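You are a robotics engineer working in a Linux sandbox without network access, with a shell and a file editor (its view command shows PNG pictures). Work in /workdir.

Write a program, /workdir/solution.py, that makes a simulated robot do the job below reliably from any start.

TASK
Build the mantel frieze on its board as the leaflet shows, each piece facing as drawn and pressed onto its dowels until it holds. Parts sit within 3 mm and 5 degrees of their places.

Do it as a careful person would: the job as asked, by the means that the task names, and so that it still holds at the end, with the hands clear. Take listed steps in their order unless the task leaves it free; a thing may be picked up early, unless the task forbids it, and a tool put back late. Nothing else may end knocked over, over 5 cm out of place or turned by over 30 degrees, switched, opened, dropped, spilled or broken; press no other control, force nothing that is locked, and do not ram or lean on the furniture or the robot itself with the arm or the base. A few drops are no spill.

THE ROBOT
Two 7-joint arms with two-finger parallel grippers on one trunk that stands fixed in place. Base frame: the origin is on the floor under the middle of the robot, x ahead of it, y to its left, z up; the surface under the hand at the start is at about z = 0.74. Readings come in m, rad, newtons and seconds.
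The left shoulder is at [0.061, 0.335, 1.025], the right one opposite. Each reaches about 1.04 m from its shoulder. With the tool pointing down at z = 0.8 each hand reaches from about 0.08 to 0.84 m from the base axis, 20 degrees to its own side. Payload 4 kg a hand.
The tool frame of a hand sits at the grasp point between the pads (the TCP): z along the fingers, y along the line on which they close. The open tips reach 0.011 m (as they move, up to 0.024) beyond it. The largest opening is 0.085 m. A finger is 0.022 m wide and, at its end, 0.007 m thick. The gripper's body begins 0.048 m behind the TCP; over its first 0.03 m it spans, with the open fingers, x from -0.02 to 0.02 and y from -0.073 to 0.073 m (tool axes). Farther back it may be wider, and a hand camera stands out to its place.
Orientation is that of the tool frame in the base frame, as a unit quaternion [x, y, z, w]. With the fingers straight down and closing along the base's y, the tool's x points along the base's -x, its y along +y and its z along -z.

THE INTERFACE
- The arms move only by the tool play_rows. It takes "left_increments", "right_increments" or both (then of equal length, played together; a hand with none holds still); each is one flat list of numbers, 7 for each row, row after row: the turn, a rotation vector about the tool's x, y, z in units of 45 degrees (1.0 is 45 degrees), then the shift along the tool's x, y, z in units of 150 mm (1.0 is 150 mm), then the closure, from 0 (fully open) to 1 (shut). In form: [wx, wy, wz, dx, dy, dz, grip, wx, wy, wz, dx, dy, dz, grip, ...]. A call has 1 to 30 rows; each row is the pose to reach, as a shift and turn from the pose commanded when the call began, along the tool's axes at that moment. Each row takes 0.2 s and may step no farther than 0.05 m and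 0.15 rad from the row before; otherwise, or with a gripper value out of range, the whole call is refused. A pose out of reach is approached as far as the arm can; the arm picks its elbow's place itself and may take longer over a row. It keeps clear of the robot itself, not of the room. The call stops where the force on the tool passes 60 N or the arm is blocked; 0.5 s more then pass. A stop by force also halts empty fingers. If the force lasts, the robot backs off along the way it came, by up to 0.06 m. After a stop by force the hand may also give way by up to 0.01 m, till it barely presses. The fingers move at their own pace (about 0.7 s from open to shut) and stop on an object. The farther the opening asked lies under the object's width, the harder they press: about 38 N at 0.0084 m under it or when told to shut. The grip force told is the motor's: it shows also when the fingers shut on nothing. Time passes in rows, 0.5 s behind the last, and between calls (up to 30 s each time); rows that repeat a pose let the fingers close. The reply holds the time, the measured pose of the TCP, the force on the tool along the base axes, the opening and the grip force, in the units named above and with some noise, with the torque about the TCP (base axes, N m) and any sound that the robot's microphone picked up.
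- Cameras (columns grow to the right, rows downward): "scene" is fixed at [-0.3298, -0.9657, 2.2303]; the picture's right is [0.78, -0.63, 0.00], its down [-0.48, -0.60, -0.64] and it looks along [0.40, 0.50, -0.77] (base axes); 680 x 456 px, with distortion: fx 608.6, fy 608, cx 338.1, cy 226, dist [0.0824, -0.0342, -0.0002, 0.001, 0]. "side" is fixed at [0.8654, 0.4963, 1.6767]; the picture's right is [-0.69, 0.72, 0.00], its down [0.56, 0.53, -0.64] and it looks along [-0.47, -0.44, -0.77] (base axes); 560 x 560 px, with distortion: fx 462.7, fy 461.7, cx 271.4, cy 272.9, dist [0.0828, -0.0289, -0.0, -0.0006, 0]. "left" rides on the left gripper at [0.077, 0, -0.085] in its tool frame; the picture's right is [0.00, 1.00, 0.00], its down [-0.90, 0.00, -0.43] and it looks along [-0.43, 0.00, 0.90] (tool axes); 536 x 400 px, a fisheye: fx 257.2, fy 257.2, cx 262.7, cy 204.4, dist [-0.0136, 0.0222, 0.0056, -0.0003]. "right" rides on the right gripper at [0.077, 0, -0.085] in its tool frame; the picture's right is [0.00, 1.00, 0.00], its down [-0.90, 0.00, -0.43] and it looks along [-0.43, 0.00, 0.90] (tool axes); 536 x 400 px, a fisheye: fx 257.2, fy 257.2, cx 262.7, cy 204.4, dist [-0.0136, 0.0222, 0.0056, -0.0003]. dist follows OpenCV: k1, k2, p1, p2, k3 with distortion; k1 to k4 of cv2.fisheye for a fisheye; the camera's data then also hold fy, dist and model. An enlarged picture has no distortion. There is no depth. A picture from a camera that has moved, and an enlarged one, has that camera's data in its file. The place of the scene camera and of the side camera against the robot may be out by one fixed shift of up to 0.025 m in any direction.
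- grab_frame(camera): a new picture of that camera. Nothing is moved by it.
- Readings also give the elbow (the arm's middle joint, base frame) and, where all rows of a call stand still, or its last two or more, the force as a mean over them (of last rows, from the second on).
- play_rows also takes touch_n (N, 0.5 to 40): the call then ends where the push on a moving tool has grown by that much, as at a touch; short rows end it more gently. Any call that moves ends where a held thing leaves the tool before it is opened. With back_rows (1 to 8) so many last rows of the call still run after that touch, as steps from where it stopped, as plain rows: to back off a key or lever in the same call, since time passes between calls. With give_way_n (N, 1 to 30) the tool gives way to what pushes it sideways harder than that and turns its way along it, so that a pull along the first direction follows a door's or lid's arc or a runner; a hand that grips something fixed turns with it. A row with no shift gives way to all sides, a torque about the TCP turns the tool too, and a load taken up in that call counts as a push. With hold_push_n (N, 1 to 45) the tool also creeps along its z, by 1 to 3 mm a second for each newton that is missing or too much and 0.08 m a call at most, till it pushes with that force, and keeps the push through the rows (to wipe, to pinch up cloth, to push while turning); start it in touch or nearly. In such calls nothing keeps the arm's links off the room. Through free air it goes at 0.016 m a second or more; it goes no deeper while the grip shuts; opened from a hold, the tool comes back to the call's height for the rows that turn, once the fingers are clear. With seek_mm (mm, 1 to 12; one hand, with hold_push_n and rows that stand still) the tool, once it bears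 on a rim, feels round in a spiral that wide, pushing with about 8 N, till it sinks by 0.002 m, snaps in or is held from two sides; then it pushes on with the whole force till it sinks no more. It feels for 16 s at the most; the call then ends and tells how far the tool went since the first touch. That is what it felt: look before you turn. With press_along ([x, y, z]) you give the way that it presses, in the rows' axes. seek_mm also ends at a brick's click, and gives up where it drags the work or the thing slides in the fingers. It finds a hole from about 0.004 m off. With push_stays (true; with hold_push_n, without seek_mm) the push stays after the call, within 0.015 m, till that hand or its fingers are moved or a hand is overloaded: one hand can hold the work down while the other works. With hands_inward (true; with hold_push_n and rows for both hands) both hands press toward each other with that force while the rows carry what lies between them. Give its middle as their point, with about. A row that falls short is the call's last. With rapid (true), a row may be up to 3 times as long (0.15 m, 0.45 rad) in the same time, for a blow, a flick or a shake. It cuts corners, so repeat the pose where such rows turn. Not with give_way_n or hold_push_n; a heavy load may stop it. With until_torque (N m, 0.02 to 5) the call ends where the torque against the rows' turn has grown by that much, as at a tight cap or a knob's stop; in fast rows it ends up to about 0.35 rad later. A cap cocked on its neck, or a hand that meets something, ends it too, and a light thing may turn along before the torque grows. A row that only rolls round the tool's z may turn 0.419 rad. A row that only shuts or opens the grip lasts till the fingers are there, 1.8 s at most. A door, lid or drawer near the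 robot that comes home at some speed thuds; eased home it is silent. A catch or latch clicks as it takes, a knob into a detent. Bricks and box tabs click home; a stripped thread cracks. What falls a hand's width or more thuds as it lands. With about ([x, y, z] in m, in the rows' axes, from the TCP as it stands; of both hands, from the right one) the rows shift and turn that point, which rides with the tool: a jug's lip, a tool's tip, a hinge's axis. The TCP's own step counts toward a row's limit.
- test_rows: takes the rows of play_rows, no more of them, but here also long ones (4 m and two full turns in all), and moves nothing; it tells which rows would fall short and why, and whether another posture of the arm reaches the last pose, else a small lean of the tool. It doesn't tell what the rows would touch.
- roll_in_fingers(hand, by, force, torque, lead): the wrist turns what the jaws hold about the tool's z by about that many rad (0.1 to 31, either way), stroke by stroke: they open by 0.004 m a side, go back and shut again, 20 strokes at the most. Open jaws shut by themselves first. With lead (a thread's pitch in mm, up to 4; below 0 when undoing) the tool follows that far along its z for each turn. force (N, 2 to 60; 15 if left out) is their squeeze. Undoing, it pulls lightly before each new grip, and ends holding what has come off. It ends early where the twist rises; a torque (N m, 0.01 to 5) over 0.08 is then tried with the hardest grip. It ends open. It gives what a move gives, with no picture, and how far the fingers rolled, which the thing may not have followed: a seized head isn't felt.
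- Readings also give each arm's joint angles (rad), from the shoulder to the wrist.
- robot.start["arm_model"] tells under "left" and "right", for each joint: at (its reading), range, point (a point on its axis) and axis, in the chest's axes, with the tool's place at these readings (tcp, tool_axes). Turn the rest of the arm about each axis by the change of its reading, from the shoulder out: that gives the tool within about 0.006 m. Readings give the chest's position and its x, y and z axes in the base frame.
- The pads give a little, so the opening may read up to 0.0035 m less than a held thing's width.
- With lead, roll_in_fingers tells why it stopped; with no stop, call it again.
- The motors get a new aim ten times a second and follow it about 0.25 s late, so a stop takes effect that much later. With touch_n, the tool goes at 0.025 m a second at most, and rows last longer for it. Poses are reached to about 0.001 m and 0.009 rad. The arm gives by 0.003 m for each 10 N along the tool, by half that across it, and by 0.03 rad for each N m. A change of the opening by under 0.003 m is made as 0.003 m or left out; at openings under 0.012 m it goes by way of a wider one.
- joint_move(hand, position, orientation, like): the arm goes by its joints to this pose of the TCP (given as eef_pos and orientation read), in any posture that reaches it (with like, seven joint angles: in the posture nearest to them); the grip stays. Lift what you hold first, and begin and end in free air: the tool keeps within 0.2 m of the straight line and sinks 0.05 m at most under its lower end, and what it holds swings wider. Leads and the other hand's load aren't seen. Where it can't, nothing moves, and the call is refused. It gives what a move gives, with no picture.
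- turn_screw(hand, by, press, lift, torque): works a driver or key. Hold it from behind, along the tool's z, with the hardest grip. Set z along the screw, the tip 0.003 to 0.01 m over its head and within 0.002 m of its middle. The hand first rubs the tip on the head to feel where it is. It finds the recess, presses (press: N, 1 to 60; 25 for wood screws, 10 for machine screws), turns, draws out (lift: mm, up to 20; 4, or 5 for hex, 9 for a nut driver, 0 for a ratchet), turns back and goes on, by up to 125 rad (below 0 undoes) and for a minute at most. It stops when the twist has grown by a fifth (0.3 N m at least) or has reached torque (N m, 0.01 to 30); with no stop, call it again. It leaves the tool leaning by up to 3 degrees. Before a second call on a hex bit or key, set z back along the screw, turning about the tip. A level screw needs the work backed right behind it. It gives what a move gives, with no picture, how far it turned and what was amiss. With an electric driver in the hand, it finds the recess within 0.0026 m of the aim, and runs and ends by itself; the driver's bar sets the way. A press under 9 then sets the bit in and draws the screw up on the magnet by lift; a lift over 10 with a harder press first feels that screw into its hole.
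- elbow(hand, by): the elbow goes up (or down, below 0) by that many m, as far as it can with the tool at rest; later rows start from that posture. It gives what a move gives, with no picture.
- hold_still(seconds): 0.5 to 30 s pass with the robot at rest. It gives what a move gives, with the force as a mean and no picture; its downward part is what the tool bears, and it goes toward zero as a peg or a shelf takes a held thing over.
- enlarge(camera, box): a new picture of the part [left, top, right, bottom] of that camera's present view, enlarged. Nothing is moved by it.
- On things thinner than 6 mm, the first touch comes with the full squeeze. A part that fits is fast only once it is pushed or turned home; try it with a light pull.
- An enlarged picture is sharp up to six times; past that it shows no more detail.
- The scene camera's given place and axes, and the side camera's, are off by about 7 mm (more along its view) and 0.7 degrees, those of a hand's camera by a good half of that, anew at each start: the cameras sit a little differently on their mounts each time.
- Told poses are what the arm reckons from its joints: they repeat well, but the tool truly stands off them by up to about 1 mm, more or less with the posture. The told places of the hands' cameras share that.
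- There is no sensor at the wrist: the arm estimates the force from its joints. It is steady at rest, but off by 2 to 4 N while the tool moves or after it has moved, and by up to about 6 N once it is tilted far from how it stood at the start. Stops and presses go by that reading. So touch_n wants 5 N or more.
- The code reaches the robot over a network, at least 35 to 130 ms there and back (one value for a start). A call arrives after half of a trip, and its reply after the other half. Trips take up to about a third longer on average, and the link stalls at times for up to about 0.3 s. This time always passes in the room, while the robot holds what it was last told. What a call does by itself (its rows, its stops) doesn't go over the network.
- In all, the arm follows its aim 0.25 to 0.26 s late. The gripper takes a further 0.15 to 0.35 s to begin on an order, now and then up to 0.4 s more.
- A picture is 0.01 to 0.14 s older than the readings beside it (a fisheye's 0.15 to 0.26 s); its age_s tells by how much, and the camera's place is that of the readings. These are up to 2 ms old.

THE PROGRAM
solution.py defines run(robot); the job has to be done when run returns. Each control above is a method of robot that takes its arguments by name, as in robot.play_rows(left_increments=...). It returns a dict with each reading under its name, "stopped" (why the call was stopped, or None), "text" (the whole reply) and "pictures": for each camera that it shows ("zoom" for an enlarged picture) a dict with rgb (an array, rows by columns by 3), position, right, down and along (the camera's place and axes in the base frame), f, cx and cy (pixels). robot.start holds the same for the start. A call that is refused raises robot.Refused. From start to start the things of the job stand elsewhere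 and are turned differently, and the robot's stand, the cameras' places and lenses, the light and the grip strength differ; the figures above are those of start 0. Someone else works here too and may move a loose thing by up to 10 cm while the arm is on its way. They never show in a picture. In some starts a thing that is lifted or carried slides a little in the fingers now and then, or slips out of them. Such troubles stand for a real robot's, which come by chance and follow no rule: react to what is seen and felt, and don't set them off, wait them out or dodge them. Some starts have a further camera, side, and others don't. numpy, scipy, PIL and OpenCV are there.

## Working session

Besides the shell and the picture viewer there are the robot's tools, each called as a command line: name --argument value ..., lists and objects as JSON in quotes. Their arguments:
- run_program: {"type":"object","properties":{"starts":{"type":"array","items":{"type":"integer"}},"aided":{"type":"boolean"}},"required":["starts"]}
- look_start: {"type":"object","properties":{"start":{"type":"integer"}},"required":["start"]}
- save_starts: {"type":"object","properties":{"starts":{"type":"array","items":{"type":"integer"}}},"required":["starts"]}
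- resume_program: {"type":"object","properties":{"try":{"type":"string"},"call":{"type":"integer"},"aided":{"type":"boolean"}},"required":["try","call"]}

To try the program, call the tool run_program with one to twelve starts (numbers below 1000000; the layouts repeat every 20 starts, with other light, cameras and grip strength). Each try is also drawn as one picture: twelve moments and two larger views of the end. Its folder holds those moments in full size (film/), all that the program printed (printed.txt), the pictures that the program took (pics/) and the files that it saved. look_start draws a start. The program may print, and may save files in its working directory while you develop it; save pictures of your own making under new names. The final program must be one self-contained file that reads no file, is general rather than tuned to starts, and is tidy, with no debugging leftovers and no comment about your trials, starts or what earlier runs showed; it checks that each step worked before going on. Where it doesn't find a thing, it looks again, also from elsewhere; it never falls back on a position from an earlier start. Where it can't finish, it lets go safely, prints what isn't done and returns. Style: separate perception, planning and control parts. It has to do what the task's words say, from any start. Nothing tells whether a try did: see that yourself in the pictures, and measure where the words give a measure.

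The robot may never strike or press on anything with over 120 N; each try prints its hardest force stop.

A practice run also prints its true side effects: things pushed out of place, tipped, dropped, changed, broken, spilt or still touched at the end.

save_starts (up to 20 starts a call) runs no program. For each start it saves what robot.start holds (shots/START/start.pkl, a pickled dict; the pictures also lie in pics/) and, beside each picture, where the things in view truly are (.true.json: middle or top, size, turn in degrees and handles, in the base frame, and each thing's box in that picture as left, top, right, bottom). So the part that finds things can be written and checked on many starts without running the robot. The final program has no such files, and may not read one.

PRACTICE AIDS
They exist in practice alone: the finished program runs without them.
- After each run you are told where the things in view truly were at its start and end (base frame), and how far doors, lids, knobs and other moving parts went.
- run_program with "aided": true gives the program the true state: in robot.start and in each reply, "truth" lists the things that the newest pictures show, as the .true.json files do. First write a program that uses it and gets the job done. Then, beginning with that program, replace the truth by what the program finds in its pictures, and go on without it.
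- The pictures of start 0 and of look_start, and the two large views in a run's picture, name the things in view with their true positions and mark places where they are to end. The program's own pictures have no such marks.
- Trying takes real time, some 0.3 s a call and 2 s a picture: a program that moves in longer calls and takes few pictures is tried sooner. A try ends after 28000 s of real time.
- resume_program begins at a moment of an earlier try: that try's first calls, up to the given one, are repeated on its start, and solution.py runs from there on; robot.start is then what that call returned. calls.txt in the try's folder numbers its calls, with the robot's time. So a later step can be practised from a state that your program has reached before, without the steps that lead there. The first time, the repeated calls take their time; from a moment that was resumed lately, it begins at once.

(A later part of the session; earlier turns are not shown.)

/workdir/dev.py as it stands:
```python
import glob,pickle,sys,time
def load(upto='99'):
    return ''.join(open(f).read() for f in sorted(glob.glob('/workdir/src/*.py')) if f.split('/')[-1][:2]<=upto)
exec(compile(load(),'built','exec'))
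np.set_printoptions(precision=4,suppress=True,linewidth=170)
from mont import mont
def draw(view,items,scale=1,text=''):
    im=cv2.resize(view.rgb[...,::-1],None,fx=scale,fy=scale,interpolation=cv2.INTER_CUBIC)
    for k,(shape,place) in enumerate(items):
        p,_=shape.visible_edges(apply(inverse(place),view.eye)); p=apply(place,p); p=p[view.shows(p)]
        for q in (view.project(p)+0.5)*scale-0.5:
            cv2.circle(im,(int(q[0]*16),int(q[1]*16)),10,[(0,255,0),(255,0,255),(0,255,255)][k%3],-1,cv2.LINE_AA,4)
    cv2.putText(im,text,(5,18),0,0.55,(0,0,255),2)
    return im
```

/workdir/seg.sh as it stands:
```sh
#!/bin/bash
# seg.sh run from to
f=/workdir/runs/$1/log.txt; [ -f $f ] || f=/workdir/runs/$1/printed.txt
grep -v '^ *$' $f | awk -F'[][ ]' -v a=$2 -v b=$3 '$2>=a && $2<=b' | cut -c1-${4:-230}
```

```bash
cd /workdir; cat hooks.py; cat rv.py; cat t16.py; cat sub.py; cat src/60_control.py
```

```text
# ---------------- development only ----------------
import pickle,time,os,traceback
np.set_printoptions(precision=4,suppress=True,linewidth=170)
def tw(T): return ' '.join(f'{v:.1f}' for v in to_twist(T)*[1e3,1e3,1e3,57.3,57.3,57.3])
class Counter:
    def __init__(s,robot): s.r=robot; s.n=0; s.start=robot.start; s.Refused=robot.Refused; s.last=robot.start; s.truth=None
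    def __getattr__(s,k):
        def f(**a):
            r=getattr(s.r,k)(**a); s.n+=1
            if 'time' in r and 'left_eef_pos' in r: s.last=r
            if r.get('stopped') or r.get('heard'): log('   !',str(r.get('stopped')).replace('the force on the tool changed by as much as was asked; the commanded pose now lies on the row\'s line, as far along as the tool got','touch'),r.get('heard'))
            if k=='joint_move': log('   joint_move',a['hand'],r[a['hand']+'_joint angles'])
            return r
        return f
T0=time.time(); ROBOT=None; VIEWS=[]
def log(*a):
    with open('log.txt','a') as f: print(f'[{ROBOT.n} {ROBOT.last["time"]:.0f}s {time.time()-T0:.0f}]',*a,file=f)
def hook(owner,name,after=None,before=None):
    old=owner[name] if isinstance(owner,dict) else getattr(owner,name)
    def new(*a,**k):
        if before: before(*a,**k)
        r=old(*a,**k)
        if after: after(r,*a,**k)
        return r
    owner.__setitem__(name,new) if isinstance(owner,dict) else setattr(owner,name,new)
G=globals()
def ki(k): return LEAFLET_ORDER.index(k)
def rest_i(p): return [i for i,r in enumerate(p.kind.rests) if any(np.allclose(r@s,p.kind.nearest_rest(p.pose)) for s in p.kind.symmetries)][0]
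def pname(p): return f'{p.kind.name[:4]}{rest_i(p)}({p.middle[0]:.3f},{p.middle[1]:.3f},{heading(p.pose@inverse(p.kind.nearest_rest(p.pose)))/DEG:.0f}) {p.score:.2f}'+(f' ASKEW z{p.middle[2]:.3f} up{p.pose[2,:3].round(2)}' if p.askew else '')
def state(job):
    sc=job.scene
    return dict(scene=(sc.table_height,sc.table_outline,sc.board,sc.stand),focus=job.focus,
        pieces=[(ki(p.kind),p.pose,p.score,None if p.slot is None else [i for i,s in enumerate(p.kind.slots) if s is p.slot][0],p.holds,p.inspected,p.askew) for p in sc.pieces],
        arms=[{k:v for k,v in a.__dict__.items() if k not in('reach','load','lens','home')} for a in job.body.arms])
def restore(job,st):
    sc=job.scene; sc.table_height,sc.table_outline,sc.board,sc.stand=st['scene']; job.focus=st['focus']
    for k,T,score,slot,holds,insp,*rest in st['pieces']:
        p=Piece(LEAFLET_ORDER[k],T,score); p.slot=None if slot is None else p.kind.slots[slot]; p.holds,p.inspected=holds,insp; p.askew=bool(rest and rest[0]); sc.pieces.append(p)
    for a,d in zip(job.body.arms,st['arms']): d.pop('home',0); a.__dict__.update(d)
def on_look(v,body,arm,*a,**k):
    v.call=ROBOT.n; VIEWS.append(dict(call=ROBOT.n,arm=arm.name,state=state(JOB),camera=v.camera,tool=v.tool,f=v.f,cx=v.centre[0],cy=v.centre[1],jpg=cv2.imencode('.png',v.rgb,[cv2.IMWRITE_PNG_COMPRESSION,1])[1],load=[JOB.scene.pieces.index(x.load) if x.load else None for x in body.arms]))
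    with open('views.pkl','ab') as f: pickle.dump(VIEWS.pop(),f)
hook(Body,'look',on_look)
hook(G,'solve_mount',lambda r,views,fits,m,b: log('mount',tw(inverse(m)@r[0]),'board',tw(r[1]),f'rms {r[2]:.2f}',[len(f.matches[0].points)//2 for f in fits]))
hook(G,'refresh',lambda r,sc,*a,**k: log('refresh',[sum(p.kind is k for p in sc.loose) for k in LEAFLET_ORDER],', '.join(map(pname,r))))
LAST={}
hook(G,'read_profile',lambda r,p,*a: log('profile',pname(p),f'share {r:.2f}'))
hook(G,'fit_on_table',lambda r,*a,**k: LAST.update(fit=r))
hook(G,'fit_freely',lambda r,*a,**k: LAST.update(fit=r))
hook(G,'search_window',lambda r,sc,maps,kind,c,*a: log('  window',c,r and f'{r.support:.2f} {r.evidence:.3f} {tw(r.pose)}'))
hook(G,'search',lambda r,sc,views,kind,point,rad,outward: log('SEARCH',[v.call for v in views],ki(kind),tuple(point.round(3).tolist()),tuple(outward.round(2).tolist()),'->',r and pname(r)))
hook(G,'track',lambda r,sc,v,p: log('track',r,f'{LAST["fit"].support:.2f}',tw(inverse(LAST['p'])@LAST['fit'].pose)),lambda sc,v,p: LAST.update(p=p.pose))
hook(G,'board_in_view',lambda r,sc,v,guess,focus,*a,**k: LAST.update(b=LAST.get('b','')+' B '+tw(shift(*-focus)@r@inverse(guess)@shift(*focus))))
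def on_held(r,sc,views,p,tool,search):
    d=inverse(sc.board)@r.pose; s=min(p.kind.slots,key=lambda s:abs(s[1,3]-d[1,3])); d=min((inverse(s)@d@y for y in p.kind.symmetries),key=lambda d:abs(heading(d)))
    slide=inverse(tool)@r.pose@inverse(p.pose)@tool
    if np.linalg.norm(slide[:3,3])>3*MM or turn_between(np.eye(4),slide)>3.5*DEG: SLIDES.append(ROBOT.n)
    log(f'  held {r.support:.2f} slide',tw(slide),'| at',tw(d),'|',LAST.pop('b',''))
hook(G,'locate_held',on_held)
hook(Planner,'next_move',lambda m,pl,p: m and log(f'MOVE {p.kind.name} {m.arm.name} w{m.width*1e3:.0f} tilt {tilt_of(m.start@m.hold)/DEG:.0f}/{tilt_of(m.goal@m.hold)/DEG:.0f}', 'to',m.goal[:3,3].round(3),'slot' if m.slot is not None else 'stage','q',m.arm.joints[:3]))
def on_play(r,body,arm,path,pressing=False,**k):
    m=to_twist(inverse(path[-1])@arm.pose)
    if r and not pressing and len(path)>6 and (np.linalg.norm(m[:3])>4*MM or np.linalg.norm(m[3:])>2*DEG):
        log('   MISS',arm.name,tw(inverse(path[-1])@arm.pose),'goal',path[-1][:3,3],'z',path[-1][:3,2],'x',path[-1][:3,0],'post',np.array(arm.reach.posture(path[-1])),'q',arm.joints,ROBOT.last['text'][:220].replace('\n',' | '))
hook(Body,'play',on_play)
def on_glide(r,body,arm,path,pressing=False,**k):
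    if pressing and len(path)>1: LAST['push']=LAST.get('push','')+f' {arm.pose[2,3]*1e3:.1f}:{arm.force[0]:.0f},{arm.force[1]:.0f},{arm.force[2]:.0f}'
hook(Body,'play',on_glide)
hook(Handler,'push',lambda r,h,arm,tool: log('  push',h.body.snapped,arm.name,f'tilt {tilt_of(tool)/DEG:.0f} z0 {tool[2,3]*1e3:.1f}',LAST.pop('push','')))
hook(Handler,'slide_on',lambda r,h,arm,goal: log('  slide',LAST['push'].count(':')>1 and (STUCK.append(ROBOT.n) or 'STUCK') or '',LAST.pop('push','')),lambda h,arm,goal: LAST.pop('push',''))
hook(G,'board_rise',lambda r,*a: (log(f'  board rise {r*1e3:.1f}'),SETBACKS.append((ROBOT.n,f'redo {r*1e3:.0f}'))))
hook(Planner,'move_aside',lambda m,pl,p,c: log('ASIDE',pname(p),m and (m.arm.name,m.goal[:3,3].round(3),round(heading(m.goal)/DEG))))
STUCK=[]
hook(Planner,'drag',lambda r,pl,p: (log('DRAG',pname(p),r and (r[0].name,tw(r[1]),tw(r[2]))),SETBACKS.append((ROBOT.n,'drag'))))
hook(Handler,'drag',lambda r,h,p: log('  dragged',LAST.pop('push','')))
hook(Planner,'handover',lambda m,pl,p: log('HANDOVER',pname(p),m and (m.arm.name,f'w{m.width*1e3:.0f}/{m.onward.width*1e3:.0f}',tw(m.goal),'holds',tw(m.hold),'|',tw(m.onward.hold),'to',tw(m.onward.goal))))
hook(Handler,'grasp',lambda r,h,arm,*a: h.body.other(arm).load and log('  both hold',arm.width,arm.force,h.body.other(arm).force))
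hook(Handler,'release',before=lambda h,arm: log('  release',LAST.pop('push','')))
hook(Handler,'pick',lambda r,h,m: log(f'  picked w{m.arm.width*1e3:.1f}',m.arm.force))
def checkpoint(job,kind):
    pickle.dump(state(job),open(f'state{ROBOT.n}.pkl','wb')); log('== checkpoint',kind.name)
hook(Job,'move_one',before=checkpoint)
hook(Scout,'take_bearings',lambda r,s,*a: SETBACKS.append(''.join(str(sum(p.kind is k for p in s.scene.loose)) for k in LEAFLET_ORDER)))
hook(Scout,'survey_again',lambda r,s,*a: SETBACKS.append((ROBOT.n,'survey')))
SETBACKS=[]; SLIDES=[]
def short(t): return t.replace('the ','').replace(' of fingers','')[:60]
hook(Setback,'__init__',lambda r,s,*a: (log('SETBACK',*a),SETBACKS.append((ROBOT.n,short(str(a[0]))))))
hook(GiveUp,'__init__',lambda r,s,*a: (log('GIVEUP',*a),SETBACKS.append((ROBOT.n,'GIVEUP',short(str(a[0]))))))
def guarded(old):
    def new(*a,**k):
        try: return old(*a,**k)
        except (ValueError,IndexError,cv2.error) as e: log(traceback.format_exc()); SETBACKS.append((ROBOT.n,'CRASH',repr(e))); raise
    return new
Job.step=guarded(Job.step); Job.recover=guarded(Job.recover)
RESUME=None; DROPS=0; DROP_KINDS=range(7); STOP=None; TIMES=1; ROLL=(0,0); WHEN=(0.2,1)
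def dropping_carry(self,arm,goal,old=Handler.carry):
    k=ki(arm.load.kind); key=('dropped',len(self.scene.placed))
    if k in DROP_KINDS and RNG.random()<DROPS and LAST.get(key,0)<TIMES and np.abs((inverse(self.scene.board)@goal)[:2,3]).max()<0.2 and abs((inverse(self.scene.board)@goal)[0,3])<0.085 and goal[2,2]>0.99:
        LAST[key]=LAST.get(key,0)+1
        path=self.planner.route(arm,goal@arm.hold); n=max(2,int(len(path)*RNG.uniform(*WHEN)))
        if ROLL[1]:
            self.body.play(arm,path[:n]); P=arm.aim@inverse(arm.hold); m=apply(P,arm.load.kind.middle); a=RNG.uniform(*ROLL)*DEG*RNG.choice([-1,1])
            R=shift(*m)@turn(P[:3,1],a)@shift(*-m)@arm.aim; low=Boxes([(np.eye(4),hand_boxes(arm.width+0.02))]).lowest(R[None])[0]
            R=shift(z=max(0,self.scene.table_height+0.06-low))@R; self.body.glide(arm,R); path=[R]*8; n=4
        self.body.play(arm,path[:max(n-3,1)]); piece,arm.load=arm.load,None
        part=path[max(n-3,1):n+3]; part=straight(arm.aim,part[0],0.045)+part[1:]; rows=np.reshape(arm.rows(part),(-1,7)); rows[1:,6]=max(0,1-(arm.width+0.02)/MAX_OPENING)
        self.body._move(arm,part[-1],False,'play_rows',**{arm.name+'_increments':rows.ravel().tolist()})
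        piece.pose=arm.pose@inverse(arm.hold); arm.opening=arm.width+0.008; self.body.glide(arm,shift(z=0.03)@arm.aim)
        raise Setback('TEST DROP '+piece.kind.name[:4])
    old(self,arm,goal)
def on_route(rows,pl,arm,goal):
    body=Boxes([(np.eye(4),hand_boxes(arm.width))]+([(inverse(arm.hold),arm.load.kind.boxes)] if arm.load else []))
    g=body.gaps(np.array(rows),pl.scene.obstacles(arm.load),0.01)
    if g.min()<0.002: log('   ROUTE gap',(g*1e3).round().astype(int)); SETBACKS.append((ROBOT.n,f'gap {g.min()*1e3:.0f}')) if g[2:-2].size and g[2:-2].min()<0 else 0
hook(Planner,'route',on_route)
Handler.carry=dropping_carry
def run(robot):
    global ROBOT,JOB,RNG
    ROBOT=Counter(robot); RNG=np.random.default_rng()
    if RESUME:
        first=pickle.load(open(f'/workdir/runs/{RESUME[0]}/start.pkl','rb')); ROBOT.start=first; ROBOT.n=RESUME[1]
    pickle.dump(dict(ROBOT.start),open('start.pkl','wb'))
    JOB=Job(ROBOT)
    if RESUME: restore(JOB,pickle.load(open(f'/workdir/runs/{RESUME[0]}/state{RESUME[1]}.pkl','rb')))
    if STOP: JOB.missing=lambda old=JOB.missing: old() if len(old())>18-STOP else []
    try:
        try: JOB.build()
        except GiveUp: pass
        JOB.clear_hands()
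    except Exception as e: print(traceback.format_exc()[-2500:]); SETBACKS.append(('CRASH',repr(e)))
    print(f'{time.time()-T0:.0f}s END',sum(p.holds for p in JOB.scene.pieces),'hold;',SETBACKS,'slides',SLIDES,'stuck',STUCK)
from dev import *
def load_run(run):
    V=[]; f=open(f'runs/{run}/views.pkl','rb')
    while f.peek(1):
        d=pickle.load(f); V+=d if isinstance(d,list) else [d]
    return {d['call']:d for d in V}
def scene_from(st):
    sc=Scene(); sc.table_height,sc.table_outline,sc.board,sc.stand=st['scene']
    for k,T,score,slot,holds,insp,*rest in st['pieces']:
        p=Piece(LEAFLET_ORDER[k],T,score); p.slot=None if slot is None else p.kind.slots[slot]; p.holds=holds; p.askew=bool(rest and rest[0]); sc.pieces.append(p)
    return sc
def view_from(d):
    arms={a['name']:a for a in d['state']['arms']}; a=arms[d['arm']]; o=arms['left' if d['arm']=='right' else 'right']
    bl=[(d['tool'],Convex(box_corners(*b)),1*MM) for b in hand_boxes(a['width'])[:7]]+[(o['pose'],Convex(box_corners(*b)),1*MM) for b in hand_boxes(o['width'])]
    v=View(dict(rgb=cv2.imdecode(d['jpg'],1),f=d['f'],cx=d['cx'],cy=d['cy']),d['camera'],bl); v.tool=d['tool']; v.warmth-=a['table_warmth']; v.arm=a
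    return v
def tw(T): return ' '.join(f'{v:.1f}' for v in to_twist(T)*[1e3,1e3,1e3,57.3,57.3,57.3])
if __name__=='__main__':
    R=load_run(sys.argv[1]); ims=[]
    for c in eval(sys.argv[2]):
        d=R[c]; v=view_from(d); sc=scene_from(d['state'])
        ims.append(draw(v,[(p.kind.shape,p.pose) for p in sc.pieces] if len(sys.argv)>3 else [],text=str(c)))
    mont(ims,'v/a.png',min(3,len(ims)),1 if len(ims)<7 else 0.8)
from rv import *
def setup(run,call):
    st=pickle.load(open(f'runs/{run}/state{call}.pkl','rb')); sc=scene_from(st)
    first=pickle.load(open(f'runs/{run}/start.pkl','rb')); arms=[Arm(n,first) for n in('left','right')]
    for a,d in zip(arms,st['arms']): a.__dict__.update(d)
    return sc,arms,Planner(sc,arms)
if __name__=='__main__':
    sc,arms,pl=setup('024_start16',496)
    p=[p for p in sc.loose if p.kind is TOOTHED and abs(p.middle[0]-0.491)<0.01][0]
    print(tw(p.pose),tw(sc.board))
    g=pl.grips[TOOTHED]; ob=sc.obstacles(p)
    free=pl._rate(g,[p.pose]).reshape(2,-1); tk=pl._takings(p,ob).min(0).reshape(2,-1)
    print(np.isfinite(free).sum(1),np.isfinite(tk).sum(1))
    for gi in np.flatnonzero(np.isfinite(free).any(0)):
        T=p.pose@g.poses[gi]; hb=hand_boxes(g.widths[gi],FINGER_SLACK)
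        if tilt_of(T)<0.4 and T[1,1]>0: print(f'w{g.widths[gi]*1e3:.0f} {tilt_of(T)/DEG:.0f}',apply(T,(0,0,finger_reach(g.widths[gi]))).round(4),f'{g.costs[gi]:.1f}',tk[:,gi],round(Boxes([(np.eye(4),hb)]).gaps(T[None],ob,0.009)[0]*1e3,1))
def sub(f,*pairs):
    s=open(f).read()
    for a,b in zip(pairs[::2],pairs[1::2]):
        assert a in s,(f,a)
        s=s.replace(a,b)
    open(f,'w').write(s)
def between(f,a,b):
    s=open(f).read(); i=s.index(a); return s[i:s.index(b,i)] if b else s[i:]
# ======================================================================================
# Control, part 1: the arms, through the robot's calls
# ======================================================================================

class Setback(Exception):
    """A step did not work out; the job goes on from a fresh look."""


class GiveUp(Exception):
    """The job cannot be finished."""


TROUBLES = (Setback, ValueError, IndexError, cv2.error)     # a picture may also defeat the arithmetic


class Arm:
    """One arm: its readings, the pose it was last told to take, its camera and its load."""

    def __init__(self, name, start):
        self.name = name
        self.side = 1 if name == "left" else -1
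        self.read(start)
        self.aim = self.pose
        self.opening = MAX_OPENING
        self.load, self.hold = None, None       # the piece in the fingers; the tool's pose in its frame
        self.load_width = 0.0
        self.lens = start["pictures"][name]
        self.told_mount = inverse(self.pose) @ told_camera_pose(self.lens)
        self.mount = self.told_mount
        self.table_warmth = 0.0
        self.board = None                       # the board's pose as this arm reckons it
        self.reach = Reach(start["arm_model"][name], start)
        self.home = hand_pose((0.35, 0.62 * self.side, 1.0), np.pi)

    def read(self, reply):
        rotation = Rotation.from_quat(reply[self.name + "_orientation"]).as_matrix()
        self.pose = pose(rotation, reply[self.name + "_eef_pos"])
        self.force = np.array(reply.get(self.name + "_mean force", reply[self.name + "_force"]))
        self.width = reply[self.name + "_gripper_width"]
        self.joints = np.array(reply[self.name + "_joint angles"])

    def rows(self, poses):
        """These poses, and the present opening, in the form that play_rows takes."""
        back, closure = inverse(self.aim), float(np.clip(1 - self.opening / MAX_OPENING, 0, 1))
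        twists = [to_twist(back @ p) for p in poses]
        return [float(v) for t in twists for v in (*t[3:] / (np.pi / 4), *t[:3] / 0.15, closure)]

    def lens_box(self, points):
        """The part of the fisheye picture that holds these points."""
        x, y, z = apply(inverse(self.pose @ self.mount), points).T
        radius = np.hypot(x, y) + 1e-9
        angle = np.arctan2(radius, z)
        bent = angle * np.polyval([*self.lens["dist"][::-1], 1], angle ** 2) * self.lens["f"] / radius
        pixels = np.c_[x * bent + self.lens["cx"], y * bent + self.lens["cy"]]
        size = np.array(self.lens["rgb"].shape[1::-1])
        low = np.clip(pixels.min(0), 0, size - 40)
        return [int(v) for v in (*low, *np.clip(pixels.max(0), low + 39, size - 1))]

    def blockers(self, tool, margin, count=None):
        return [(tool, Convex(box_corners(*box)), margin) for box in hand_boxes(self.width)[:count]]


class Body:
    """Both arms.  A path is a list of tool poses in the base frame, one for each row."""

    def __init__(self, robot):
        self.robot = robot
        self.arms = [Arm(name, robot.start) for name in ("left", "right")]
        self.snapped = False        # a piece has been heard to snap home

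    def other(self, arm):
        return self.arms[1 - self.arms.index(arm)]

    def _call(self, control, **arguments):
        try:
            reply = getattr(self.robot, control)(**arguments)
        except self.robot.Refused as refusal:
            raise Setback(f"the robot refused a call: {refusal}")
        self.snapped |= "snap" in str(reply.get("heard", ""))
        return reply

    def _move(self, arm, goal, pressing, control, **arguments):
        """One call that moves the arm toward the goal; False if the robot stopped it early."""
        reply = self._call(control, **arguments)
        for each in self.arms:
            each.read(reply)
        miss = to_twist(inverse(goal) @ arm.pose)
        # Rows count from the pose that the robot commands; the reading tells a part of how that has drifted.
        share = 0 if pressing else 0.4 if np.linalg.norm(miss[:3]) < 1.5 * MM else 0.8
        arm.aim = arm.pose if reply["stopped"] else goal @ from_twist(share * miss)
        if arm.load and "left the tool" in str(reply["stopped"]):
            raise Setback(f"the {arm.load.kind.name} slipped out of the fingers")
        return not reply["stopped"]

    def play(self, arm, path, pressing=False, **options):
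        """Play the path; False if the robot stopped it early."""
        while path:
            path = straight(arm.aim, path[0], 0.048, turn_step=0.145) + path[1:]
            part, path = path[:20], path[20:]
            rows = {arm.name + "_increments": arm.rows(part)}
            if not self._move(arm, part[-1], pressing, "play_rows", **rows, **options):
                return False
        return True

    def change_posture(self, arm, joints):
        """Keep the hand's pose, with the joints as near to these angles as can be."""
        self._move(arm, arm.aim, False, "joint_move", hand=arm.name, position=arm.aim[:3, 3].tolist(),
                   orientation=Rotation.from_matrix(arm.aim[:3, :3]).as_quat().tolist(), like=list(joints))

    def glide(self, arm, goal, step=0.02, rest=2, **options):
        return self.play(arm, straight(arm.aim, goal, step) + [goal] * rest, **options)

    def set_fingers(self, arm, opening):
        arm.opening = min(opening, MAX_OPENING)
        self.play(arm, [arm.aim], pressing=True)

    def look(self, arm, points, margin=1.0 * MM):
        """An enlarged picture round these points; the view also tells where the tool was."""
        picture = self._call("enlarge", camera=arm.name, box=arm.lens_box(points))["pictures"]["zoom"]
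        tool, other = told_camera_pose(picture) @ inverse(arm.told_mount), self.other(arm)
        tool[:3, 3] = arm.pose[:3, 3]       # the picture has the finer attitude, the arm the truer position
        hands = arm.blockers(tool, margin, 7) + other.blockers(other.pose, margin)
        view = View(picture, tool @ arm.mount, hands)
        view.tool = tool
        view.warmth -= arm.table_warmth
        return view

    def look_ahead(self, arm, field, margin=1.0 * MM):
        """A picture of a field that is given in the camera's own frame."""
        return self.look(arm, apply(arm.pose @ arm.mount, field), margin)
```

```bash
cd /workdir; ./seg.sh 032_start65 262 345 200 | head -120; ls runs/032_start65 | head -80
```

```text
[262 523s 381]    ! None snap
[263 525s 381]   push True right tilt 0 z0 795.6  796.5:-2,0,8 796.3:-2,-0,15 795.3:-4,-3,23
[263 525s 381] == checkpoint dark band
[268 538s 387] refresh [0, 0, 1, 4, 1, 4, 1] dark0(0.333,-0.017,-180) 0.83
[271 546s 391] profile dark0(0.333,-0.017,-180) 0.83 share 1.00
[271 546s 391] MOVE dark band right w14 tilt 8/7 to [ 0.51  -0.001  0.758] slot q [-1.03   0.311 -0.323]
[276 561s 398] track True 0.57 0.5 1.9 0.0 -0.0 -0.0 -0.3
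[280 567s 400]   picked w14.0 [ 0.7  0.2 -0.7]
[281 570s 401]    ! stopped in row 8 (right hand): the held thing left the tool; the commanded pose is now the measured one None
[281 570s 401] SETBACK the dark band slipped out of the fingers
[287 584s 408] refresh [0, 0, 0, 4, 1, 4, 1] 
[295 604s 435]   window [ 0.4439 -0.2227  0.7647] 0.75 0.419 376.7 -13.2 765.5 0.2 31.2 0.4
[295 604s 435] SEARCH [289, 293, 295] 2 (0.444, -0.223, 0.74) (0.0, -1.0, -0.0) -> dark0(0.382,-0.013,1) 0.42 ASKEW z0.775 up[-0.52  0.    0.86]
[299 627s 443] == checkpoint dark band
[299 627s 443] HANDOVER dark0(0.382,-0.013,1) 0.42 ASKEW z0.775 up[-0.52  0.    0.86] None
[301 630s 447] refresh [0, 0, 1, 4, 1, 4, 1] corn0(0.408,0.022,1) 1.83
[303 636s 450] profile corn0(0.408,0.022,1) 1.83 share 1.00
[303 636s 451] ASIDE corn0(0.408,0.022,1) 1.83 None
[308 650s 457] refresh [0, 0, 1, 4, 0, 4, 1] 
[310 654s 460] refresh [0, 0, 1, 4, 0, 4, 1] toot0(0.375,-0.262,-167) 0.15
[310 654s 461] ASIDE toot0(0.375,-0.262,-167) 0.15 ('right', array([ 0.417, -0.386,  0.74 ]), 180)
[312 661s 465] track False 0.10 -1.9 1.4 -0.1 0.0 0.0 -4.9
[312 661s 465] SETBACK the toothed strip is not where it was
[319 676s 477] refresh [2, 0, 1, 4, 0, 4, 1] groo2(0.365,-0.179,-94) 0.06, toot0(0.399,-0.310,-171) 0.21, groo2(0.368,-0.136,-81) 0.03
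[319 676s 477] SEARCH [314, 317, 319] 3 (0.375, -0.262, 0.74) (0.0, 1.0, 0.0) -> None
[319 676s 477] == checkpoint dark band
[324 695s 484] refresh [2, 0, 0, 4, 0, 4, 2] corn0(0.379,-0.012,-180) 1.03
[330 708s 510]   window [0.377  0.2029 0.7647] 0.51 0.237 387.9 -17.4 752.2 99.4 -0.5 -148.3
[330 708s 510] SEARCH [326, 328, 330] 2 (0.377, 0.203, 0.74) (-0.01, 1.0, -0.0) -> None
calls.txt
film
film.png
log.txt
pics
printed.txt
solution.py
start.pkl
state1021.pkl
state111.pkl
state144.pkl
state174.pkl
state203.pkl
state235.pkl
state263.pkl
state299.pkl
state319.pkl
state413.pkl
state481.pkl
state505.pkl
state528.pkl
state53.pkl
state550.pkl
state572.pkl
state596.pkl
state615.pkl
state637.pkl
state661.pkl
state683.pkl
state707.pkl
state771.pkl
state82.pkl
state839.pkl
state932.pkl
views.pkl
```

```bash
cd /workdir; ./seg.sh 032_start65 330 900 210 | head -150
```

```text
[330 708s 510]   window [0.377  0.2029 0.7647] 0.51 0.237 387.9 -17.4 752.2 99.4 -0.5 -148.3
[330 708s 510] SEARCH [326, 328, 330] 2 (0.377, 0.203, 0.74) (-0.01, 1.0, -0.0) -> None
[354 795s 548] refresh [0, 0, 0, 4, 0, 4, 1] 
[357 809s 553] refresh [0, 0, 0, 4, 0, 4, 1] 
[366 830s 584]   window [0.6002 0.2142 0.7647] None
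[366 830s 584] SEARCH [361, 363, 366] 2 (0.6, 0.214, 0.74) (0.0, 1.0, 0.0) -> None
[371 855s 591] refresh [0, 0, 0, 4, 0, 4, 1] 
[380 877s 629]   window [0.5002 0.2144 0.7647] None
[380 877s 629] SEARCH [375, 377, 380] 2 (0.5, 0.214, 0.74) (0.0, 1.0, 0.0) -> None
[385 904s 638] refresh [0, 0, 0, 4, 0, 4, 2] corn0(0.378,-0.012,-180) 1.45
[393 926s 690]   window [0.3768 0.2035 0.7647] 0.87 0.532 386.8 -13.3 781.0 -172.6 -0.8 50.2
[393 926s 690] SEARCH [389, 391, 393] 2 (0.377, 0.203, 0.74) (-0.01, 1.0, -0.0) -> dark1(0.381,-0.013,180) 0.53 ASKEW z0.772 up[-0.54 -0.01 -0.84]
[398 956s 698] HANDOVER dark1(0.381,-0.013,-180) 0.53 ASKEW z0.772 up[-0.53 -0.   -0.85] None
[403 969s 705] refresh [0, 0, 1, 4, 0, 4, 1] corn0(0.408,0.021,1) 1.63
[406 976s 708] profile corn0(0.408,0.021,1) 1.63 share 1.00
[406 976s 710] ASIDE corn0(0.408,0.021,1) 1.63 None
[406 976s 714] DRAG dark1(0.381,-0.013,-180) 0.53 ASKEW z0.772 up[-0.53 -0.   -0.85] ('left', '374.4 -13.2 812.0 -0.0 -170.0 -0.0', '-25.7 96.6 0.0 0.0 0.0 0.0')
[411 991s 718]    ! stopped in row 4 (left hand): touch None
[413 997s 720]   dragged  809.2:-0,-2,1
[413 997s 720] == checkpoint dark band
[415 1000s 724] refresh [0, 0, 0, 4, 0, 4, 1] 
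[423 1022s 763]   window [0.3553 0.2984 0.7647] 0.44 0.133 362.4 3.5 739.4 0.2 0.0 -179.8
[423 1022s 763] SEARCH [419, 421, 423] 2 (0.355, 0.298, 0.74) (-0.0, 1.0, -0.0) -> None
[447 1107s 826] refresh [0, 0, 0, 4, 0, 4, 2] corn1(0.380,-0.002,-180) 0.51
[450 1124s 832] refresh [0, 0, 0, 4, 0, 4, 2] corn1(0.381,-0.005,-180) 0.68
[455 1139s 839] profile dark1(0.378,-0.015,-179) 0.68 share 0.79
[460 1152s 844] profile dark1(0.373,-0.016,1) 0.68 share 0.80
[460 1152s 844] HANDOVER dark1(0.373,-0.016,1) 0.68 None
[465 1165s 851] refresh [0, 0, 1, 4, 0, 4, 1] corn0(0.408,0.022,1) 1.22
[468 1172s 855] profile corn0(0.408,0.022,1) 1.22 share 1.00
[468 1172s 856] ASIDE corn0(0.408,0.022,1) 1.22 ('left', array([0.512, 0.349, 0.74 ]), 60)
[471 1179s 860] track True 0.90 -0.5 -1.9 0.1 0.0 -0.0 -0.0
[475 1186s 862]   picked w29.9 [ 1.4 -2.1 -4.1]
[477 1190s 868]   held 0.60 slide -0.0 0.0 0.2 0.0 -0.0 -0.1 | at -123.5 349.6 16.9 0.1 -0.2 60.4 | 
[479 1194s 870]   release 
[481 1197s 871] == checkpoint dark band
[485 1208s 879] refresh [0, 0, 0, 4, 0, 4, 2] corn0(0.372,0.000,1) 0.38
[490 1222s 885] profile roun2(0.379,-0.012,0) 0.38 share 0.85
[495 1235s 890] profile dark1(0.382,-0.013,0) 0.38 share 1.00
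[495 1235s 917] HANDOVER dark1(0.382,-0.013,0) 0.38 ('right', 'w22/14', '524.0 -7.1 902.3 -50.5 21.7 98.1', 'holds', '-20.2 21.8 11.0 72.7 63.7 63.7', '|', '-0.0 -20.3 28.6 -114.9 114.9 22.9', 'to', '362.0 34.0
[498 1258s 924] track True 0.81 0.2 -1.9 -1.1 -0.1 0.0 0.1
[500 1261s 925]    ! stopped in row 5 (right hand): touch None
[500 1261s 925] SETBACK the fingers met something on their way to the dark band
[505 1274s 931] refresh [0, 0, 0, 4, 0, 4, 2] corn0(0.373,0.007,1) 0.52
[505 1274s 931] == checkpoint dark band
[507 1277s 934] refresh [0, 0, 0, 4, 0, 4, 2] corn0(0.372,0.009,1) 0.51
[512 1292s 938] profile roun1(0.379,-0.002,-179) 0.51 share 0.61
[517 1304s 943] profile dark1(0.381,-0.012,-179) 0.51 share 1.00
[517 1304s 958] HANDOVER dark1(0.381,-0.012,-179) 0.51 ('left', 'w22/14', '518.1 7.4 901.8 37.1 -37.5 113.1', 'holds', '21.3 -21.8 11.0 57.1 -85.5 -85.5', '|', '0.0 22.4 35.7 123.4 -123.4 8.1', 'to', '377.0 -11
[521 1326s 965] track True 0.76 -0.4 1.2 0.3 0.6 0.0 0.0
[523 1329s 965]    ! stopped in row 5 (left hand): touch None
[523 1329s 965] SETBACK the fingers met something on their way to the dark band
[528 1343s 971] refresh [0, 0, 0, 4, 0, 4, 2] corn0(0.372,0.007,0) 0.50
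[528 1343s 971] == checkpoint dark band
[530 1347s 974] refresh [0, 0, 0, 4, 0, 4, 2] corn0(0.371,-0.010,0) 0.51
[533 1354s 976] profile dark1(0.380,-0.013,0) 0.51 share 0.72
[538 1367s 981] profile dark1(0.380,-0.013,0) 0.51 share 1.00
[538 1367s 994] HANDOVER dark1(0.380,-0.013,0) 0.51 ('right', 'w22/14', '524.9 -6.7 902.5 -15.0 -50.5 -70.1', 'holds', '22.7 -19.0 11.0 -69.3 -69.3 69.3', '|', '0.0 21.8 32.4 114.9 -114.9 22.9', 'to', '377.0 -1
[543 1392s 1000] track True 0.84 -0.2 -1.9 0.6 0.0 -0.0 -0.0
[545 1395s 1001]    ! stopped in row 6 (right hand): touch None
[545 1395s 1001] SETBACK the fingers met something on their way to the dark band
[550 1408s 1007] refresh [0, 0, 0, 4, 0, 4, 2] corn0(0.373,-0.008,1) 0.48
[550 1408s 1007] == checkpoint dark band
[552 1412s 1009] refresh [0, 0, 0, 4, 0, 4, 2] corn0(0.372,0.003,1) 0.49
[557 1426s 1014] profile roun1(0.379,-0.002,-179) 0.49 share 0.57
[562 1440s 1018] profile dark1(0.382,-0.012,-179) 0.49 share 1.00
[562 1440s 1032] HANDOVER dark1(0.382,-0.012,-179) 0.49 ('left', 'w22/14', '454.9 6.7 902.5 54.1 16.1 -97.7', 'holds', '-22.7 -19.0 11.0 69.3 69.3 69.3', '|', '0.0 21.8 32.4 114.9 -114.9 22.9', 'to', '377.0 -11
[565 1461s 1037] track True 0.71 -0.2 1.9 1.4 0.1 0.0 0.1
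[567 1464s 1038]    ! stopped in row 6 (left hand): touch None
[567 1464s 1038] SETBACK the fingers met something on their way to the dark band
[572 1478s 1043] refresh [0, 0, 0, 4, 0, 4, 2] corn0(0.372,0.007,0) 0.51
[572 1478s 1043] == checkpoint dark band
[574 1482s 1045] refresh [0, 0, 0, 4, 0, 4, 2] corn0(0.371,-0.010,0) 0.60
[579 1496s 1050] profile dark1(0.380,-0.013,0) 0.60 share 0.83
[584 1511s 1054] profile dark1(0.381,-0.013,1) 0.60 share 1.00
[584 1511s 1066] HANDOVER dark1(0.381,-0.013,1) 0.60 ('left', 'w22/14', '446.0 7.1 902.3 50.5 -21.7 98.1', 'holds', '20.2 -21.8 11.0 65.6 -74.8 -74.8', '|', '0.0 20.3 28.6 114.9 -114.9 22.9', 'to', '377.0 -11.0
[589 1535s 1072] track True 0.75 -0.3 -1.9 -0.1 0.4 0.0 0.0
[591 1538s 1073]    ! stopped in row 5 (left hand): touch None
[591 1538s 1073] SETBACK the fingers met something on their way to the dark band
[596 1553s 1079] refresh [0, 0, 0, 4, 0, 4, 2] corn0(0.372,-0.009,0) 0.50
[596 1553s 1079] == checkpoint dark band
[598 1556s 1082] refresh [0, 0, 0, 4, 0, 4, 2] corn0(0.371,-0.010,1) 0.57
[601 1563s 1085] profile dark1(0.380,-0.013,0) 0.57 share 0.75
[606 1576s 1089] profile dark1(0.380,-0.013,0) 0.57 share 1.00
[606 1576s 1100] HANDOVER dark1(0.380,-0.013,0) 0.57 ('left', 'w22/14', '454.9 6.7 902.5 54.1 16.1 -97.7', 'holds', '-22.7 -12.0 11.0 69.3 69.3 69.3', '|', '0.0 27.8 28.6 114.9 -114.9 22.9', 'to', '377.0 -11.0 
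[608 1592s 1104] track True 0.79 -0.0 -1.9 1.1 -0.2 -0.0 0.1
[610 1595s 1105]    ! stopped in row 6 (left hand): touch None
[610 1595s 1105] SETBACK the fingers met something on their way to the dark band
[615 1608s 1110] refresh [0, 0, 0, 4, 0, 4, 2] corn0(0.372,-0.001,0) 0.51
[615 1608s 1110] == checkpoint dark band
[617 1611s 1112] refresh [0, 0, 0, 4, 0, 4, 2] corn0(0.371,-0.009,1) 0.43
[620 1618s 1115] profile dark1(0.379,-0.013,-180) 0.43 share 0.76
[625 1631s 1119] profile dark1(0.380,-0.013,0) 0.43 share 1.00
[625 1631s 1131] HANDOVER dark1(0.380,-0.013,0) 0.43 ('right', 'w22/14', '446.0 -7.1 902.3 -50.5 -21.7 -98.1', 'holds', '20.2 21.8 11.0 -65.6 -74.8 74.8', '|', '0.0 -20.3 28.6 -114.9 -114.9 -22.9', 'to', '377.0
[630 1656s 1138] track True 0.82 -0.3 -1.9 0.8 0.0 0.0 -0.0
[632 1659s 1139]    ! stopped in row 5 (right hand): touch None
[632 1659s 1139] SETBACK the fingers met something on their way to the dark band
[637 1673s 1144] refresh [0, 0, 0, 4, 0, 4, 2] corn0(0.372,0.008,1) 0.51
[637 1673s 1144] == checkpoint dark band
[639 1677s 1146] refresh [0, 0, 0, 4, 0, 4, 2] corn0(0.372,-0.008,1) 0.50
[644 1691s 1151] profile dark1(0.379,-0.012,-179) 0.50 share 0.80
[649 1704s 1154] profile dark1(0.379,-0.012,-179) 0.50 share 1.00
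[649 1704s 1166] HANDOVER dark1(0.379,-0.012,-179) 0.50 ('right', 'w22/14', '525.8 -6.0 902.5 -14.1 -49.2 -56.2', 'holds', '21.0 -18.0 11.0 -75.7 -58.1 58.1', '|', '0.0 23.9 28.4 110.4 -110.4 29.6', 'to', '377.
[654 1729s 1172] track True 0.62 -0.1 1.9 -1.1 -0.3 0.0 0.0
[656 1732s 1173]    ! stopped in row 5 (right hand): touch None
[656 1732s 1173] SETBACK the fingers met something on their way to the dark band
[661 1745s 1178] refresh [0, 0, 0, 4, 0, 4, 2] corn0(0.372,0.007,1) 0.46
[661 1745s 1178] == checkpoint dark band
[663 1748s 1181] refresh [0, 0, 0, 4, 0, 4, 2] corn0(0.372,-0.009,1) 0.53
[668 1763s 1185] profile dark1(0.380,-0.012,1) 0.53 share 0.79
[673 1775s 1189] profile dark1(0.381,-0.012,1) 0.53 share 1.00
[673 1775s 1200] HANDOVER dark1(0.381,-0.012,1) 0.53 ('left', 'w22/14', '454.9 6.7 902.5 54.1 16.1 -97.7', 'holds', '-22.7 -19.0 11.0 -69.3 69.3 -69.3', '|', '0.0 21.8 32.4 114.9 -114.9 22.9', 'to', '377.0 -11.
[676 1796s 1205] track True 0.79 -0.1 -1.8 0.0 0.5 -0.0 -0.0
[678 1799s 1206]    ! stopped in row 6 (left hand): touch None
[678 1799s 1206] SETBACK the fingers met something on their way to the dark band
[683 1812s 1211] refresh [0, 0, 0, 4, 0, 4, 2] corn0(0.372,-0.007,0) 0.56
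[683 1812s 1211] == checkpoint dark band
[685 1816s 1213] refresh [0, 0, 0, 4, 0, 4, 2] corn0(0.371,-0.010,0) 0.56
[690 1830s 1218] profile roun2(0.379,-0.012,0) 0.56 share 0.72
[695 1842s 1222] profile dark1(0.382,-0.013,1) 0.56 share 1.00
[695 1842s 1234] HANDOVER dark1(0.382,-0.013,1) 0.56 ('left', 'w22/14', '451.9 7.3 901.7 36.1 36.8 -113.4', 'holds', '-21.2 -26.1 11.0 52.4 90.7 90.7', '|', '0.0 17.0 28.2 119.3 119.3 -15.7', 'to', '362.0 -56.0
[700 1868s 1240] track True 0.81 -0.3 -1.9 -1.2 -0.2 -0.0 0.0
[702 1871s 1240]    ! stopped in row 5 (left hand): touch None
[702 1871s 1240] SETBACK the fingers met something on their way to the dark band
[707 1884s 1245] refresh [0, 0, 0, 4, 0, 4, 2] corn0(0.372,0.006,0) 0.52
[707 1884s 1245] == checkpoint dark band
[709 1888s 1247] refresh [0, 0, 0, 4, 0, 4, 2] corn0(0.371,0.007,1) 0.35
[714 1902s 1252] profile roun1(0.365,-0.001,1) 0.35 share 0.58
[719 1914s 1255] profile roun0(0.361,-0.000,0) 0.35 share 0.70
[746 1996s 1291] refresh [0, 0, 1, 4, 1, 4, 1] dark1(0.380,-0.013,-179) 0.68
[749 2010s 1296] refresh [0, 0, 1, 4, 1, 4, 1] dark1(0.380,-0.013,-180) 0.67
[754 2024s 1300] profile dark1(0.380,-0.013,-180) 0.67 share 1.00
[754 2024s 1300] HANDOVER dark1(0.380,-0.013,-180) 0.67 None
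[759 2038s 1305] refresh [0, 0, 1, 4, 1, 4, 1] roun0(0.361,-0.000,0) 0.52
[764 2052s 1310] profile roun0(0.360,-0.000,0) 0.52 share 1.00
[764 2052s 1310] ASIDE roun0(0.360,-0.000,0) 0.52 None
[764 2052s 1312] DRAG dark1(0.380,-0.013,-180) 0.67 ('left', '386.5 -12.9 779.5 179.3 -0.0 15.7', '30.0 -0.1 0.0 0.0 0.0 0.0')
[769 2065s 1315]    ! stopped in row 4 (left hand): touch None
[771 2069s 1317]   dragged  779.5:-2,-2,5
[771 2069s 1317] == checkpoint dark band
[776 2081s 1322] refresh [0, 0, 1, 4, 1, 4, 1] dark1(0.410,-0.013,177) 0.72
[780 2093s 1327] profile dark1(0.409,-0.013,177) 0.72 share 1.00
[780 2093s 1335] HANDOVER dark1(0.409,-0.013,177) 0.72 ('right', 'w22/14', '518.1 -7.4 901.8 -37.1 -37.5 -113.1', 'holds', '21.3 29.4 11.0 -57.1 -85.5 85.5', '|', '0.0 -15.4 35.7 -123.4 -123.4 -8.1', 'to', '707
[784 2113s 1341] track True 0.65 -0.1 -0.7 0.4 0.1 0.0 0.0
[788 2120s 1343]   picked w22.0 [-0.2  1.4 -3.3]
[791 2128s 1348]   held 0.75 slide 0.3 -0.6 0.8 0.1 0.6 0.2 | at 10.2 -5.8 143.0 -32.9 32.3 56.2 | 
[796 2140s 1353]   both hold 0.014 [ 0.79 -1.4   1.85] [-0.6  -1.83  0.83]
[800 2149s 1358]    ROUTE gap [10 10 10 10 10 10 10 10 10 10 10 10 10 10 10 10 10 10 10 10 10  4 -8 10 10 10 10 10 10 10 10 10 10 10 10 10 10 10 10 10 10 10]
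[804 2160s 1364]   held 0.49 slide 0.6 0.0 -8.1 0.0 -0.4 -0.3 | at 196.0 350.5 25.2 0.1 0.4 60.5 | 
[806 2164s 1365]    ! stopped in row 6 (left hand): touch None
```

```bash
cd /workdir; python3 rv.py 032_start65 "[268,287,295,308,324,330]" 1
```

```text
(no output)
```

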